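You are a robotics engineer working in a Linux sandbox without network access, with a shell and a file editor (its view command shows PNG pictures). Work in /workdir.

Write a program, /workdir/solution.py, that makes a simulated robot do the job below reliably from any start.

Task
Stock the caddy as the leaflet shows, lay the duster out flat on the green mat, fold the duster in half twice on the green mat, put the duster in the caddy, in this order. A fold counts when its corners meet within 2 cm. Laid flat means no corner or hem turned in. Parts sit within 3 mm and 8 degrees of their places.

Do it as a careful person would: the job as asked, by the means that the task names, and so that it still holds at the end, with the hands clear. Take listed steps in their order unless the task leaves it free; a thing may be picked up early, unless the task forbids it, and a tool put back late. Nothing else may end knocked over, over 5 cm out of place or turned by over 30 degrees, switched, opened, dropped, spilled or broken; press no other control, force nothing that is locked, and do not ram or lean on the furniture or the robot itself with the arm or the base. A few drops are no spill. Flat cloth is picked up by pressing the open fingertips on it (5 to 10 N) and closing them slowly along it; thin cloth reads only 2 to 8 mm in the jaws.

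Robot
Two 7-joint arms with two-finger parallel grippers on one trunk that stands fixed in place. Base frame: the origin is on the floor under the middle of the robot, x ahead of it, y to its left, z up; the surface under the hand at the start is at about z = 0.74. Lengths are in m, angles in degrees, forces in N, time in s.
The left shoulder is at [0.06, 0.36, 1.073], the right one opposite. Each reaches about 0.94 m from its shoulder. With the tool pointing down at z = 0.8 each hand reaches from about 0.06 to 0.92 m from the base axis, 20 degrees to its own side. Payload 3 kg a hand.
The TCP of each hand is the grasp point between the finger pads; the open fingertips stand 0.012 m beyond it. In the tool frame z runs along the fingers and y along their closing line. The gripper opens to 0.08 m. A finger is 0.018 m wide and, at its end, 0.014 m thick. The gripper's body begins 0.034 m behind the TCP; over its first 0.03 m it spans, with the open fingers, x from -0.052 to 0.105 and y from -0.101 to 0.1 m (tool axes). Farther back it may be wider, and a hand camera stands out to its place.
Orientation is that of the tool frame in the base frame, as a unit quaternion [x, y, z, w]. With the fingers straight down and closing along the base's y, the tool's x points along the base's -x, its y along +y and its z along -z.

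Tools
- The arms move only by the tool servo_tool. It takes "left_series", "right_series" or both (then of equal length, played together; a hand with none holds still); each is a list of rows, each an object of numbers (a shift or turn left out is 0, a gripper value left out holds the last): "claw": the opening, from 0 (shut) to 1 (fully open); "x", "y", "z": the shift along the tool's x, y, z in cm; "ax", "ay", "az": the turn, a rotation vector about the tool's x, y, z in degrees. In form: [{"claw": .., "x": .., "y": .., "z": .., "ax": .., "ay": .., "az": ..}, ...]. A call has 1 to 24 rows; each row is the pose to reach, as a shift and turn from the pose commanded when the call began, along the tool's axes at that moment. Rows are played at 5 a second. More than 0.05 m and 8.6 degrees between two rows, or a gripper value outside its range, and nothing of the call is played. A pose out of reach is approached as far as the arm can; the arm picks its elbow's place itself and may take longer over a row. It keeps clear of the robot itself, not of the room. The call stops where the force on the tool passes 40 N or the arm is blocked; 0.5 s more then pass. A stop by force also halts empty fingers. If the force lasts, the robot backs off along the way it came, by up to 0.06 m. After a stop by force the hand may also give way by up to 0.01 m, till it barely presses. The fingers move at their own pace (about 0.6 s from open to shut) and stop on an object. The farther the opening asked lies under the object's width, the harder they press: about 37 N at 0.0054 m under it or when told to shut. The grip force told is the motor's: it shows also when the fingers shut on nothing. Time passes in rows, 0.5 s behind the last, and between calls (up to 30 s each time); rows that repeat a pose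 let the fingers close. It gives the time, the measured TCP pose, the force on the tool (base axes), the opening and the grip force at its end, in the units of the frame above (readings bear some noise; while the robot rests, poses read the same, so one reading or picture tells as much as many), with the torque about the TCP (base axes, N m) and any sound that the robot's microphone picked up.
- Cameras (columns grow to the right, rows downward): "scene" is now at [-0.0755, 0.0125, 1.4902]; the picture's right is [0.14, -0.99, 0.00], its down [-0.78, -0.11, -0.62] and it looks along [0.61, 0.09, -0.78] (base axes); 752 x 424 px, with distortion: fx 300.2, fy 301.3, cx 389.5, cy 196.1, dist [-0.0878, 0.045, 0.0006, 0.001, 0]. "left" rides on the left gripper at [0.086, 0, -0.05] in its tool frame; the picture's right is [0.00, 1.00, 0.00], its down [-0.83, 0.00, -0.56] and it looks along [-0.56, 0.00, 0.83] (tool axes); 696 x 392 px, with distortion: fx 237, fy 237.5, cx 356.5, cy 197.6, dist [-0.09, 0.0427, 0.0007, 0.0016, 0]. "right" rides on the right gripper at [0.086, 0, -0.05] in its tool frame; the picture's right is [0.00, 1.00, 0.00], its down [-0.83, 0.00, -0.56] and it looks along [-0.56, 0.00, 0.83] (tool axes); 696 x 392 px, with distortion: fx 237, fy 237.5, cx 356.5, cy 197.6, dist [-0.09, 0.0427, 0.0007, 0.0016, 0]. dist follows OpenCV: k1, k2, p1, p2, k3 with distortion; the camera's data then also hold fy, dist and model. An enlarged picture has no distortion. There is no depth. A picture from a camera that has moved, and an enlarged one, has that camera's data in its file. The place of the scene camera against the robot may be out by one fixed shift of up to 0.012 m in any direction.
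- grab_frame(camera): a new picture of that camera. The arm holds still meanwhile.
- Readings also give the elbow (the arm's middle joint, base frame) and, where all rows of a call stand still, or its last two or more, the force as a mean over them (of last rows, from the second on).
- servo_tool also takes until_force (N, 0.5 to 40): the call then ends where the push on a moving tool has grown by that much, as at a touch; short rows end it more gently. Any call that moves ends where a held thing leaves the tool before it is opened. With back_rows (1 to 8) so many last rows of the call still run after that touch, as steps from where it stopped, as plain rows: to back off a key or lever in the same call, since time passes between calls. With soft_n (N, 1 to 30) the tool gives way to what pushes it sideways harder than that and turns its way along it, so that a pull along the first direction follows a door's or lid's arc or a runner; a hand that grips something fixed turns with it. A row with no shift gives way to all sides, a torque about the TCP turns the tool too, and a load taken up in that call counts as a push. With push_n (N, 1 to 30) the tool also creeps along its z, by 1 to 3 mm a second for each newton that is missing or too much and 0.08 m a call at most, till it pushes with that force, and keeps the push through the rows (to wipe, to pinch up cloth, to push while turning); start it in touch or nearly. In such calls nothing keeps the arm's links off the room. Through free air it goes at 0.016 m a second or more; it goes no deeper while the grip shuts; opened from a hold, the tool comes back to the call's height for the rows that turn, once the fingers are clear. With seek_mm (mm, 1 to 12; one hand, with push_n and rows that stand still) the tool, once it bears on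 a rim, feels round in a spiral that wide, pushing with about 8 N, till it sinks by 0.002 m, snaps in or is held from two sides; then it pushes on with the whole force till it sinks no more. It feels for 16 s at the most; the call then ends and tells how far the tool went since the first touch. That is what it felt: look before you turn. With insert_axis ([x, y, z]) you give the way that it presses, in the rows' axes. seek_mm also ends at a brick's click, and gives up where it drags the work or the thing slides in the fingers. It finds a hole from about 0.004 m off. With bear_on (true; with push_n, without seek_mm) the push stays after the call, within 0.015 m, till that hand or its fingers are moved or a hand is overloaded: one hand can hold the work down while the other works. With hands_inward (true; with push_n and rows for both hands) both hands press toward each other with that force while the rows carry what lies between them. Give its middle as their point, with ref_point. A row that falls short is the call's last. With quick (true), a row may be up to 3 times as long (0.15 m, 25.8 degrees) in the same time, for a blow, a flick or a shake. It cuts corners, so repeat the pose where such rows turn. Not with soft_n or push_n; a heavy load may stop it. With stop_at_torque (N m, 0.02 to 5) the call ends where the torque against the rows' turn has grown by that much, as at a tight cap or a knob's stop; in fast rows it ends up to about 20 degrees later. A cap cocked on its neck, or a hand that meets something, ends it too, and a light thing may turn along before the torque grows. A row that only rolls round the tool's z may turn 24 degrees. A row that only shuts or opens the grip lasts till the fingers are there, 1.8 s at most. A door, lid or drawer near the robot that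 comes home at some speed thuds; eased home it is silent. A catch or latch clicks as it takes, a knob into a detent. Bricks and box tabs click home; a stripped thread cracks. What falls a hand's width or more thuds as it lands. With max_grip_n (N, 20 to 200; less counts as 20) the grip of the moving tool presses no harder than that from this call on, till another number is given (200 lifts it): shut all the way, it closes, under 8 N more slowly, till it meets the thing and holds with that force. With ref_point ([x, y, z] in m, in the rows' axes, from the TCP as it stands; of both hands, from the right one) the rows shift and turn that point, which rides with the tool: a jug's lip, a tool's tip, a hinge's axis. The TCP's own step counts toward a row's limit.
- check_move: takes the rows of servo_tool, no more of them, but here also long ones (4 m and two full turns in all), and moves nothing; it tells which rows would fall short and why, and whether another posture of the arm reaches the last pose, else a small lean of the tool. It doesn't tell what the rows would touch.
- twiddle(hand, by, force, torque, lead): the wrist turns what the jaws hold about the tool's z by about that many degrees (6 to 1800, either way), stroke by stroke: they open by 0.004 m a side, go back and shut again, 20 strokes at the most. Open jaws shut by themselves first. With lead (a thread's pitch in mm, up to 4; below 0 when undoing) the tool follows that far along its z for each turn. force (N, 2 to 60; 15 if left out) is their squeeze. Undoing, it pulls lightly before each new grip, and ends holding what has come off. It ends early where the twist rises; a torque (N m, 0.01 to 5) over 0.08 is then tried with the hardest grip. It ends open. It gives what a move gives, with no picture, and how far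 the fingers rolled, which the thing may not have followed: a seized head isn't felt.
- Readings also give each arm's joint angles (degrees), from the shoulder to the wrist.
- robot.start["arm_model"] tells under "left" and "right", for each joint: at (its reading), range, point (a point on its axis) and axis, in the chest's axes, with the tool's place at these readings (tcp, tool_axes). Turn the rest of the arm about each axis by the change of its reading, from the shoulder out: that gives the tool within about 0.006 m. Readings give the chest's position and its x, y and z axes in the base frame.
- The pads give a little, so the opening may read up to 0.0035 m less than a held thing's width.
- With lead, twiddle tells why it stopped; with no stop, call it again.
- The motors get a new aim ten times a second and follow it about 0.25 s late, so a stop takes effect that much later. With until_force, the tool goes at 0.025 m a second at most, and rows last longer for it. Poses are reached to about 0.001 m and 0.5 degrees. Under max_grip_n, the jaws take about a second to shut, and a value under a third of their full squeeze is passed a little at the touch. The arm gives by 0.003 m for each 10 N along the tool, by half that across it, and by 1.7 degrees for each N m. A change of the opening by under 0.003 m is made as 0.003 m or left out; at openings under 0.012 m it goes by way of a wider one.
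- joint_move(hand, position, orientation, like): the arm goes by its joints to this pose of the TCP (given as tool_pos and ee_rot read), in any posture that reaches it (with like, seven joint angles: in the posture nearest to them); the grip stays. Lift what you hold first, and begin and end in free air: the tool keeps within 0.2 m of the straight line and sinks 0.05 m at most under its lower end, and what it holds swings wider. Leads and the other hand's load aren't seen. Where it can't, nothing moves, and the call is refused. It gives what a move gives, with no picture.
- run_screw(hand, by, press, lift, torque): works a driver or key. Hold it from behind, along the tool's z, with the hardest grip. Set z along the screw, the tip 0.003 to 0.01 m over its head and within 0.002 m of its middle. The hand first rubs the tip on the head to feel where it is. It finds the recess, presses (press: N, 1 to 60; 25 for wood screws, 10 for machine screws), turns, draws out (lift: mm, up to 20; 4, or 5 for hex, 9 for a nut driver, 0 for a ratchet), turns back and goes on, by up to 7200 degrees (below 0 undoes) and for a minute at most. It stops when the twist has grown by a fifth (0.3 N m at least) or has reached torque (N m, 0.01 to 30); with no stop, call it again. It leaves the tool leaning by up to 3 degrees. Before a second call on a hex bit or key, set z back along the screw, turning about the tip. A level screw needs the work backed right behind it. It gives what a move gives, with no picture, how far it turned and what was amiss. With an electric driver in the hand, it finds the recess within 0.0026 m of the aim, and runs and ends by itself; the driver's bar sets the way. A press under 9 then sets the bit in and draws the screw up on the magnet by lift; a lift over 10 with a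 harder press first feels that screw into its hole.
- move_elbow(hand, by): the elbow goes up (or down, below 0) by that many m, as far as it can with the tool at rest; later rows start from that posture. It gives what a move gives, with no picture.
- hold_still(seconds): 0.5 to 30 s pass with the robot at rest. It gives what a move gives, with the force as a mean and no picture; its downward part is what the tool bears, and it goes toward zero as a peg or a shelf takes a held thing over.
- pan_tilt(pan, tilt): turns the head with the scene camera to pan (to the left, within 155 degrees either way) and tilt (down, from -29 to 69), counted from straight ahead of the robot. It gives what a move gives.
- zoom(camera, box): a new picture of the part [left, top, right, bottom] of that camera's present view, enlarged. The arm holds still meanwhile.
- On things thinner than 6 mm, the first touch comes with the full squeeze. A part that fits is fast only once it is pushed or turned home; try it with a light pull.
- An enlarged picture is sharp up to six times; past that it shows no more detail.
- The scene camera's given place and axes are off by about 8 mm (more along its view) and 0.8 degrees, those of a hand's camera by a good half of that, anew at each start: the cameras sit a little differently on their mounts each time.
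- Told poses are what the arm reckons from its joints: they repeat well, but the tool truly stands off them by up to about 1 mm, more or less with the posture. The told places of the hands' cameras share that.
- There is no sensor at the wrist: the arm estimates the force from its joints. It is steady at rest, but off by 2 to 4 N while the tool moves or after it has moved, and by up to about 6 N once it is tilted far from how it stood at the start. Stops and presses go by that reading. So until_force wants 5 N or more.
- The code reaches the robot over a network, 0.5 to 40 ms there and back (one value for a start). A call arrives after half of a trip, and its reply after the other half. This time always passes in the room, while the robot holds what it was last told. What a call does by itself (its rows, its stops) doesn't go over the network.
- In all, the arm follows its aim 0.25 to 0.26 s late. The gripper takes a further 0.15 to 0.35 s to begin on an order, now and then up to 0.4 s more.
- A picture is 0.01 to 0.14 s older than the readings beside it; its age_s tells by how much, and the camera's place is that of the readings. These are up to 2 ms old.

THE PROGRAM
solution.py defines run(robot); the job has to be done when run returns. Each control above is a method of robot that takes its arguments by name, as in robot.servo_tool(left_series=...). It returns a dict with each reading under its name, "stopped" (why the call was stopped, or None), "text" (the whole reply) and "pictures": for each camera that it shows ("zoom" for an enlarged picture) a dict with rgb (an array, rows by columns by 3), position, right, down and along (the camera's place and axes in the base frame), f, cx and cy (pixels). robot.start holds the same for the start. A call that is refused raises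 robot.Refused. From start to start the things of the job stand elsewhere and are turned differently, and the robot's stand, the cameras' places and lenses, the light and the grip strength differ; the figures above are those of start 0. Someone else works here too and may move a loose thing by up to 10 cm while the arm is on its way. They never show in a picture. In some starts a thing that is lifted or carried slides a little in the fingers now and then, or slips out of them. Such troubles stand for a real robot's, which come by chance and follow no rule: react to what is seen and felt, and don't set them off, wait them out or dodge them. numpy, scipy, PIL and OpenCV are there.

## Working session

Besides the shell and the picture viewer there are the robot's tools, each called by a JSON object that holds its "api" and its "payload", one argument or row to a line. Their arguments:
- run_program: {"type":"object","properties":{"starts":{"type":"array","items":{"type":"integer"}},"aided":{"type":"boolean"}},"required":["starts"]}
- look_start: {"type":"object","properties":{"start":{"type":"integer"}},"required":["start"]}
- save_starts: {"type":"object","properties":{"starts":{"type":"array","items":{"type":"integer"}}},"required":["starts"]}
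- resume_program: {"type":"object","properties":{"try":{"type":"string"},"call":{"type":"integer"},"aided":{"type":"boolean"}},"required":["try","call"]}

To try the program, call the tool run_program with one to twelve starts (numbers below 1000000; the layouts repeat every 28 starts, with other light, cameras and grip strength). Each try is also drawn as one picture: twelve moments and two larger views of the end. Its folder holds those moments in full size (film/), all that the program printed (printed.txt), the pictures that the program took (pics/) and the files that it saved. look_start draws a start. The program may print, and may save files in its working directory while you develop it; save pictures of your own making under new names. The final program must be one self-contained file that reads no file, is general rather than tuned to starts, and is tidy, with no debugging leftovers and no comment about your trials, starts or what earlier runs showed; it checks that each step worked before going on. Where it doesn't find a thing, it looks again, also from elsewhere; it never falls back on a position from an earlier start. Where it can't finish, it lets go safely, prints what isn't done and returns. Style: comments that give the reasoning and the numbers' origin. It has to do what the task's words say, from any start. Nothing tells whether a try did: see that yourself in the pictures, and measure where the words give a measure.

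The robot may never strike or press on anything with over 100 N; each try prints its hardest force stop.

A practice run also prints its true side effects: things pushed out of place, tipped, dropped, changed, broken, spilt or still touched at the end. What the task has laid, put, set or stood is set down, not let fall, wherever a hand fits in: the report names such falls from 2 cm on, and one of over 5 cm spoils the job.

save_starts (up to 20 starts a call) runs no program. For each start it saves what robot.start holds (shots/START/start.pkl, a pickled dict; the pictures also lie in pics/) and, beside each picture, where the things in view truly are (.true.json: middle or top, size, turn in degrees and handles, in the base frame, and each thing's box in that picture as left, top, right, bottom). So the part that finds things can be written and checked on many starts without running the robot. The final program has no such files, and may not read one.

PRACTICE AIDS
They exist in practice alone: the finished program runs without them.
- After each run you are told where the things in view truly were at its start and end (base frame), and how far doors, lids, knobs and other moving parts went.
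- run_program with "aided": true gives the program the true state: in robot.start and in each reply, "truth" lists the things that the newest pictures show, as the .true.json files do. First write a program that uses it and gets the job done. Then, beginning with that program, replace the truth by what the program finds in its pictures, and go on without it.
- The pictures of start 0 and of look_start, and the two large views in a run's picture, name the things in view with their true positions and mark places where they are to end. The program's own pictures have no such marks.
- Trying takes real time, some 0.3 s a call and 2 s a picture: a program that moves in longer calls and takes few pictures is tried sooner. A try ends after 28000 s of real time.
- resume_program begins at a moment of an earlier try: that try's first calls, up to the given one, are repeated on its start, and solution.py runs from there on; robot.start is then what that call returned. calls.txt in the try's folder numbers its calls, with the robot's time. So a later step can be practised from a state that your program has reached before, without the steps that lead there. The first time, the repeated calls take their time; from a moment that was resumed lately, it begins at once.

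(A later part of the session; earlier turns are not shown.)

```bash
cd /workdir && sed -n 222,378p src/65_duster.py
```

```text
            if (np.abs(path[0][0][:2]) > MAT_HALF + 0.01).any():
                rise += FELT * self.stocking.caddy.in_tray(path[0][0]) - MAT_TOP
            low[hand] = path[0][0] + rise * UP, spin(-tilt, at(leftward(grip.inward), 0)) @ path[0][1]
        # Each hand comes in by itself, well apart from the other; the last stretch they go together.
        middle = np.mean([p for p, _ in low.values()], 0)
        for grip, (hand, _, posture) in list(zip(grips, hands)) * 2:
            goal = at(low[hand][0] + (0.04 * unit(low[hand][0] - middle) if len(grips) == 2 else 0), HOVER), low[hand][1]
            if not rig.reached(hand, goal, 0.03):
                rig.travel(hand, goal, posture, opening=grip.opening, alone=len(grips) == 1)
                if len(grips) == 2:
                    rig.straighten(hand, 0.3)
        rig.glide({hand: [(p + 0.065 * UP, R)] for hand, (p, R) in low.items()}, 0.15)
        if not all(rig.reached(hand, (p + 0.065 * UP, R)) for hand, (p, R) in low.items()):
            self.misses += 2
            return False
        rig.glide({hand: [(p + 0.015 * UP, R)] for hand, (p, R) in low.items()}, 0.1, ease=1)
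        if all(self.pinch(hand, grip, low[hand]) for hand, grip in zip(low, grips)) and all(map(self.has_cloth, low)):
            self.misses = 0
            return True
        self.misses += 1
        self.let_go(low)
        return False

    def let_go(self, hands, stroke=(), opening=0.04):
        """Open, make the stroke (a list of shifts) as far as there is room for it, and rise."""
        rig = self.rig
        paths = {hand: [(p + shift, R) for shift in (np.zeros(3), *stroke)] for hand in hands for p, R in [rig.pose(hand)]}
        costs = np.max([rig.weigh(hand, [[pose] for pose in path], opening, start=rig.joints(hand))[0] for hand, path in paths.items()], 0)
        count = np.cumprod(costs <= max(self.LIMIT, costs[0])).sum()
        paths = {hand: path[:count] + [(path[count - 1][0] + 0.03 * UP, path[0][1])] for hand, path in paths.items()}
        if count > 2:
            # The back finger keeps behind the hem till that has left the jaws, so it can't fall back.
            rig.set_opening(hands, 0.013)
            rig.glide({hand: path[1:2] for hand, path in paths.items()}, 0.06, ease=1)
            paths = {hand: path[1:] for hand, path in paths.items()}
        rig.set_opening(hands, opening)
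        rig.glide(paths, 0.06, ease=1)
        rig.glide({hand: [(at(path[-1][0], max(path[-1][0][2] + 0.01, HOVER)), path[0][1])] for hand, path in paths.items()}, 0.15)

    def carry(self, paths, speed, **options):
        """Go along the paths; False if a hand loses the duster, or if it snags. A bunched pinch
        settles thinner under the load, which the robot takes for a loss."""
        rig, hand = self.rig, next(iter(paths))
        while True:
            stopped, held = rig.glide(paths, speed, **options) or "", all(map(self.has_cloth, paths))
            if not held or "left the tool" not in stopped:
                return held and "passed its limit" not in stopped
            distances = [length(p - rig.pose(hand)[0]) for p, _ in paths[hand]]
            first = min(int(np.argmin(distances)) + 1, len(distances) - 1)
            paths = {each: path[first:] for each, path in paths.items()}

    def put_back(self, hands):
        """Set down what is still held where it was taken."""
        lows = {hand: [path[1], path[0]] for hand, path, _ in hands}
        if any(map(self.has_cloth, lows)):
            self.rig.glide(lows, 0.1)
        self.let_go(lows)

    # Laying it out.

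    def hem_moves(self):
        """A duster that lies nearly open is laid down anew from a hem, the soundest first."""
        shape = self.shape
        doubts = np.abs(shape.lengths - SIDE) + shape.shortfalls + np.roll(shape.shortfalls, -1)
        if self.held is not None:
            doubts -= 0.3 * np.linalg.norm(shape.middles - self.held.mean(0), axis=1)
        if self.rounds % 3 == 0:
            # A pleat close to a corner stays in unless the hem is drawn taut from its very ends.
            tips = [Tip(shape.nearest(corner), unit(shape.middle - corner), 1) for corner in shape.corners]
            for k in np.argsort(shape.lengths):
                yield self.by_tips([tips[k], tips[k - 3]], SQUARE)
        hold = HOLD + 0.003 * (self.misses % 2)
        for k, inset in itertools.product(np.argsort(doubts), (0.035, 0.024)):
            along = unit(shape.sides[k])
            edges = shape.nearest(shape.corners[k] + inset * along), shape.nearest(shape.corners[k - 3] - inset * along)
            yield [[hem_grip(edge, leftward(along), hold) for edge in edges]], SQUARE, SIDE - 2 * inset + 0.006

    def tip_moves(self):
        """However the duster is held, its lowest point is a corner, and that is laid down first. Hung
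        from a corner it lies down as a kite; drawn taut between the kite's ends, as a triangle; and drawn
        taut between the triangle's apex and one of its ends, which are the ends of a hem, as a square."""
        tips = self.shape.tips(self.held)
        moves = [(0.1 * (0.5 + tip.chance) + (self.setbacks % 3 == 2 or self.misses // 4 % 2), [tip], KITE) for tip in tips]
        for a, b in itertools.combinations([] if self.creases else tips, 2):
            apart = length(a.point - b.point)
            if apart > SIDE + 0.015:
                moves.append((0.25 * (a.chance * b.chance + max(a.chance, b.chance)), [a, b], TRIANGLE))
            elif apart > 0.16 and self.outcome is not KITE:
                moves.append((a.chance * b.chance * min(1, (apart / 0.21) ** 2), [a, b], SQUARE))
        return (self.by_tips(chosen, outcome) for _, chosen, outcome in sorted(moves, key=lambda move: -move[0]))

    def by_tips(self, tips, outcome):
        """A move: the ways of gripping these tips, the outcome, and how far the hands may draw apart."""
        grips = [tip_grips(tip, 0.006 * (self.misses % 2), self.creases) for tip in tips]
        ways = sorted(itertools.product(range(4), repeat=len(tips)), key=sum)
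        return [[options[i] for options, i in zip(grips, picked)] for picked in ways], outcome, 0.0 if outcome is KITE else DIAGONAL_SPAN + 0.015

    def feasible(self, moves):
        """Those of the moves that the arms can make, each with the first of its grips that come easily."""
        for choices, outcome, widest in moves:
            costs = self.rate([[stations(grip) for grip in grips] for grips in choices])[0]
            best = np.argmin(costs + 0.5 * np.arange(len(costs)) + 100 * (costs > self.LIMIT))
            if costs[best] <= self.LIMIT:
                cost, place, hands = self.plan_lay(choices[best], outcome, widest)
                if cost <= self.LIMIT:
                    yield choices[best], hands, place, outcome, widest

    def spread(self):
        """One move towards laying the duster flat; after every two misses, the next best one."""
        self.rounds = self.rounds + 1 if self.shape.area > 0.75 * SIDE ** 2 else 0
        moves = itertools.chain(self.hem_moves() if self.rounds else [], self.tip_moves())
        plans = list(itertools.islice(self.feasible(moves), self.misses // 2 % 2 + 1))
        if not plans:
            raise Unfinished("the duster lies out of reach")
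        self.look(self.lay(*plans[-1]))

    def lay(self, grips, hands, place, outcome, widest):
        """Lift the duster, draw the hands apart till it is taut, and lay it down in one drawn-out
        move. Returns where it should lie."""
        rig, onward = self.rig, way(place[0])
        if not self.take(grips, hands):
            return self.shape.middle

        def stretch(first, last, slack=0.0):
            return closer({hand: path[first:last] for hand, path, _ in hands}, slack)

        # If one hand loses it high up, the other still lays it down, drawn out.
        lifted = self.carry(stretch(1, 4), 0.15, ease=4, rest=4)
        if not lifted and (rig.pose(hands[0][0])[0][2] < 0.15 or all(self.has_cloth(hand) for hand, _, _ in hands)):
            self.put_back(hands)
            self.misses += 2
            return self.shape.middle
        slack = 0.0
        if len(hands) == 2:
            rig.glide(stretch(3, 5), 0.012, ease=1, until_force=5)
            slack = max(0.0, min(outcome.span, widest) - length(rig.pose("left")[0] - rig.pose("right")[0]))
        self.carry(stretch(5, None, slack), 0.11, ease=3)
        self.held, self.outcome, self.creases = np.array([rig.pose(hand)[0][:2] for hand, _, _ in hands]), outcome, []
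        self.setbacks += outcome is SQUARE or self.setbacks % 3 == 2
        self.let_go([hand for hand, _, _ in hands], hem_stroke(onward, 0.01) if outcome is SQUARE else [at(0.037 * onward, 0)] if outcome is KITE else [])
        return place[2]

    # Mending it where it lies.

    def reach(self, points, closings, opening, rest=0):
        """Take a hand along these (xy, z) with the first of the closing lines that comes easily.
        Returns the hand, or None if neither can."""
        rig, points = self.rig, [(points[0][0], SKIM + 0.08), (points[0][0], SKIM + 0.012), *points]
        costs, picks = self.rate([[[station(xy, z, line) for xy, z in points]] for line in closings], opening)
        best = np.argmin(costs + 0.3 * np.arange(len(costs)))
        (hand, path, posture), = picks[best]
        if costs[best] > self.LIMIT or not rig.travel(hand, path[0], posture, opening=opening):
            return None
        rig.glide({hand: path[1:2]}, 0.15)
        rig.glide({hand: path[2:]}, 0.04, ease=1, rest=rest)
        return hand
```

```bash
cd /workdir && sed -n 570,620p src_bak_081/65_duster.py; echo ------; grep -n "def stow" -A45 runs/075_start0/solution.py | head -90; grep -n "def hem_grip" -A8 runs/075_start0/solution.py; grep -n "def landing" -A8 runs/075_start0/solution.py; grep -n "tilt" runs/075_start0/solution.py | head -30; grep -n "^TUNE" -A6 runs/075_start0/solution.py
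```

```text
    def finish(self, key):
        for name, *arguments in TUNE[key]:
            getattr(self, name)(*arguments)
            self.look(self.shape.middle)

    # Putting it away.

    def stow(self):
        """Take the folded duster by the middle of a folded edge and draw it over the rim into the tray.
        It trails behind the hand, so that all its layers keep their places. False if the arms can't."""
        shape, caddy, hold, choices = self.shape, self.stocking.caddy, TUNE["hold3"], []
        onward, low, top = way(caddy.turn + 90), SKIM + FELT - MAT_TOP + 3 * LAYER, 0.129 - hold
        end = caddy.place(caddy.TRAY_MIDDLE - [0.015, 0], 0)[:2] + (SIDE / 4 - hold + 0.018) * onward
        for crease, penalty in zip(self.creases, (0.6, 0)):
            k = shape.facing(crease)
            inward = leftward(unit(shape.sides[k]))
            grip = hem_grip(shape.nearest(shape.middles[k]), inward, hold)
            # A Bezier curve that leaves the way the edge faces and meets the rim squarely.
            knots = np.array([grip.point, grip.point - 0.06 * inward, end - 0.2 * onward, end - 0.13 * onward])
            steps = [(grip.point - 0.004 * inward, 0.032, 0)]
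            for t in (0.2, 0.4, 0.6, 0.8, 1):
                lead = [(1 - t) ** 2, 2 * t * (1 - t), t * t] @ np.diff(knots, axis=0)
                xy = [(1 - t) ** 3, 3 * t * (1 - t) ** 2, 3 * t * t * (1 - t), t ** 3] @ knots
                turn = steps[-1][2] + wrap(heading(lead) - heading(-inward) - steps[-1][2])
                steps.append((xy, top if (end - xy) @ onward < 0.24 else 0.038, turn))
            steps += [(end - before * onward, z, turn) for before, z in ((0.09, top - 0.005), (0.03, low + 0.008), (0, low))]
            choices.append(([(grip, steps)], [way(heading(each) + turn) for each in self.creases], penalty - 2 * crease @ onward))
        return self.fold(choices, None, lambda crease: ())

    def hoist(self, which, hold, middle, facing):
        """Lift the folded duster by a folded edge till it hangs free, and lay it down there."""
        shape, onward = self.shape, way(facing)
        floor = float(self.stocking.caddy.floor(middle))
        if which == 2:
            k = np.argmax(shape.corners @ sum(self.creases))
            inward, half = unit(shape.middle - shape.corners[k]), SIDE / 4 * math.sqrt(2)
            grip = hem_grip(shape.nearest(shape.corners[k]), inward, hold)
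        else:
            k = shape.facing(self.creases[which])
            inward, half = leftward(unit(shape.sides[k])), SIDE / 4
            grip = hem_grip(shape.nearest(shape.middles[k]), inward, abs(hold))
            if hold < 0:
                hold = -hold
                grip = Grip(grip.point, inward, 0.036)
        hang, low, turn = 2 * half - hold, SKIM + floor - MAT_TOP + 3 * LAYER, wrap(facing - heading(-inward))
        end, top = middle + (half - hold + 0.012) * onward, hang + TIP + RIM + 0.012
        over = end - (hang + 0.035) * onward
        steps = [(grip.point - 0.004 * inward, 0.036, 0), (grip.point + 0.02 * inward, hang + 0.01, 0), (grip.point + 0.02 * inward, top, 0),
                 ((grip.point + over) / 2, top, turn / 2), (over, top, turn)]
        steps += [(end - before * onward, z, turn) for before, z in ((hang + 0.008, floor + hang + 0.004), (0.045, low + 0.025), (0.015, low + 0.003), (0, low))]
------
2012:    def stow(self):
2013-        """Take the folded duster by the middle of its last fold and draw it over the rim into the tray.
2014-
2015-        It stays low and trails behind the hand, so that all its layers keep their places."""
2016-        rig, shape, caddy, hold = self.rig, self.shape, self.stocking.caddy, TUNE["hold3"]
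2017-        k = shape.facing(self.creases[int(self.creases[1][1] > self.creases[0][1] - 0.3)])
2018-        inward = leftward(unit(shape.sides[k]))
2019-        grip = hem_grip(shape.nearest(shape.middles[k]), inward, hold, 4)
2020-        onward, low, top = way(caddy.turn + 90), SKIM + FELT - MAT_TOP + 3 * LAYER, TUNE["top3"]
2021-        end = caddy.place(caddy.TRAY_MIDDLE - [0.015, 0], 0)[:2] + (SIDE / 4 - hold + 0.018) * onward
2022-        # A Bezier curve that leaves the way the fold faces and meets the rim squarely.
2023-        knots = np.array([grip.point, grip.point - 0.06 * inward, end - 0.2 * onward, end - 0.13 * onward])
2024-        steps = [(grip.point - 0.004 * inward, 0.032, 0)]
2025-        for t in (0.2, 0.4, 0.6, 0.8, 1):
2026-            lead = [(1 - t) ** 2, 2 * t * (1 - t), t * t] @ np.diff(knots, axis=0)
2027-            xy = [(1 - t) ** 3, 3 * t * (1 - t) ** 2, 3 * t * t * (1 - t), t ** 3] @ knots
2028-            steps.append((xy, top if (end - xy) @ onward < 0.24 else 0.038, wrap(heading(lead) - heading(-inward))))
2029-        steps += [(end + beyond * onward, z, steps[-1][2]) for beyond, z in ((-0.09, top - 0.005), (-0.03, low + 0.008), (0, low))]
2030-        costs, picks = self.rate([[stations(grip, steps)]], ["tray"])
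2031-        if costs[0] > self.LIMIT:
2032-            raise Unfinished("the hands can't get into the tray")
2033-        (hand, path, _), = picks[0]
2034-        if self.take([grip], picks[0]):
2035-            self.carry({hand: path[1:]}, 0.07, ease=4)
2036-            self.let_go([hand])
2037-            self.creases = [way(heading(crease) + steps[-1][2]) for crease in self.creases]
2038-        self.look(rig.pose(hand)[0][:2])
2039-
2040-
2041-TUNE = dict({'from': 0.07}, moves=14, same=20, hold2=0.034, bias2=0.0, over2=0.005, hold3=0.034, top3=0.075, lean=0.01, narrow=1, skim=0.005, light=0.001,
2042-            tilts=(0, 1.5, 1.5, 0, 1.5), early2=0.025, tilt2=35, off2=0.02, open2=0.025, side2=0.0, arch=None)
2043-
2044-# ======================================================================= development only
2045-import pickle, time
2046-np.set_printoptions(precision=4, suppress=True, linewidth=200)
2047-LOG = open("log.txt", "w", buffering=1)
2048-T0 = time.time()
2049-def log(*a): print(*a, file=LOG)
2050-_call = Rig.call
2051-def call(self, name, **k):
2052-    r = _call(self, name, **k)
2053-    self.n = getattr(self, "n", 0) + 1
2054-    if r.get("truth"): self.truth = r["truth"]
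2055-    if r.get("stopped") or "short" in r.get("text", ""):
2056-        log("   call", self.n, name, "|", " ".join(l for l in r.get("text", r["stopped"]).split("\n") if not l.startswith(("left_", "right_", "t:", "chest", "head", "left joints", "right joints", "stops so")))[:150], [(h, (self.pose(h)[0] * 1000).round().tolist(), self.force(h).round().tolist()) for h in HANDS if h + "_series" in k])
2057-    return r
1548:def hem_grip(edge, inward, hold=HOLD, layers=1):
1549-    return Grip(edge + hold * inward, inward, hold + 0.008, layers)
1550-
1551-
1552-def landing(grip):
1553-    """Where the hand comes down, and the tilt with which a finger on the mat and one on the cloth press alike."""
1554-    return grip.point - bool(grip.layers) * grip.opening / 2 * grip.inward, TUNE['tilts'][grip.layers]
1555-
1556-
1552:def landing(grip):
1553-    """Where the hand comes down, and the tilt with which a finger on the mat and one on the cloth press alike."""
1554-    return grip.point - bool(grip.layers) * grip.opening / 2 * grip.inward, TUNE['tilts'][grip.layers]
1555-
1556-
1557-def tip_grips(tip, extra, stacked):
1558-    """Ways of taking a tip, the best first: from the front, from half the side, and across it.
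1559-    Of corners that are stacked, a ridge takes the top one alone."""
1560-    point = tip.point + (TIP_HOLD + extra) * tip.inward
602:        rig.call("pan_tilt", pan=pan, tilt=52)
1553:    """Where the hand comes down, and the tilt with which a finger on the mat and one on the cloth press alike."""
1554:    return grip.point - bool(grip.layers) * grip.opening / 2 * grip.inward, TUNE['tilts'][grip.layers]
1581:def station(xy, z, closing, tilt=0.0):
1582:    """The tool's pose with this heading of its closing line, and its top tilted that way."""
1583:    return at(xy, z), spin(tilt, at(way(closing + 90), 0)) @ downward(closing + 90)
1587:    """Waypoints that begin where the fingers come down, and go on by these (xy, z, turn, tilt)."""
1588:    return [station(xy, z, heading(grip.inward) + turn, *tilt) for xy, z, turn, *tilt in [(landing(grip)[0], SKIM, 0), *points]]
1722:            tilt = landing(grip)[1]
1723:            rise = (grip.opening / 2 + 0.014) * math.sin(math.radians(tilt))
1726:            low[hand] = path[0][0] + rise * UP, spin(-tilt, at(leftward(grip.inward), 0)) @ path[0][1]
1989:        shape, choices, hold, early, tilt = self.shape, [], TUNE["hold2"], TUNE["early2"], TUNE["tilt2"]
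1996:            goal = end - (hold - TUNE["over2"] + 0.6 * early - TIP * math.sin(math.radians(tilt))) * onward + TUNE["side2"] * self.creases[0]
1997:            choices.append(([(grip, [(grip.point + (goal - grip.point) * share, z, 0, part * tilt) for share, z, part in arch])], -onward,
2042:            tilts=(0, 1.5, 1.5, 0, 1.5), early2=0.025, tilt2=35, off2=0.02, open2=0.025, side2=0.0, arch=None)
2041:TUNE = dict({'from': 0.07}, moves=14, same=20, hold2=0.034, bias2=0.0, over2=0.005, hold3=0.034, top3=0.075, lean=0.01, narrow=1, skim=0.005, light=0.001,
2042-            tilts=(0, 1.5, 1.5, 0, 1.5), early2=0.025, tilt2=35, off2=0.02, open2=0.025, side2=0.0, arch=None)
2043-
2044-# ======================================================================= development only
2045-import pickle, time
2046-np.set_printoptions(precision=4, suppress=True, linewidth=200)
2047-LOG = open("log.txt", "w", buffering=1)
```

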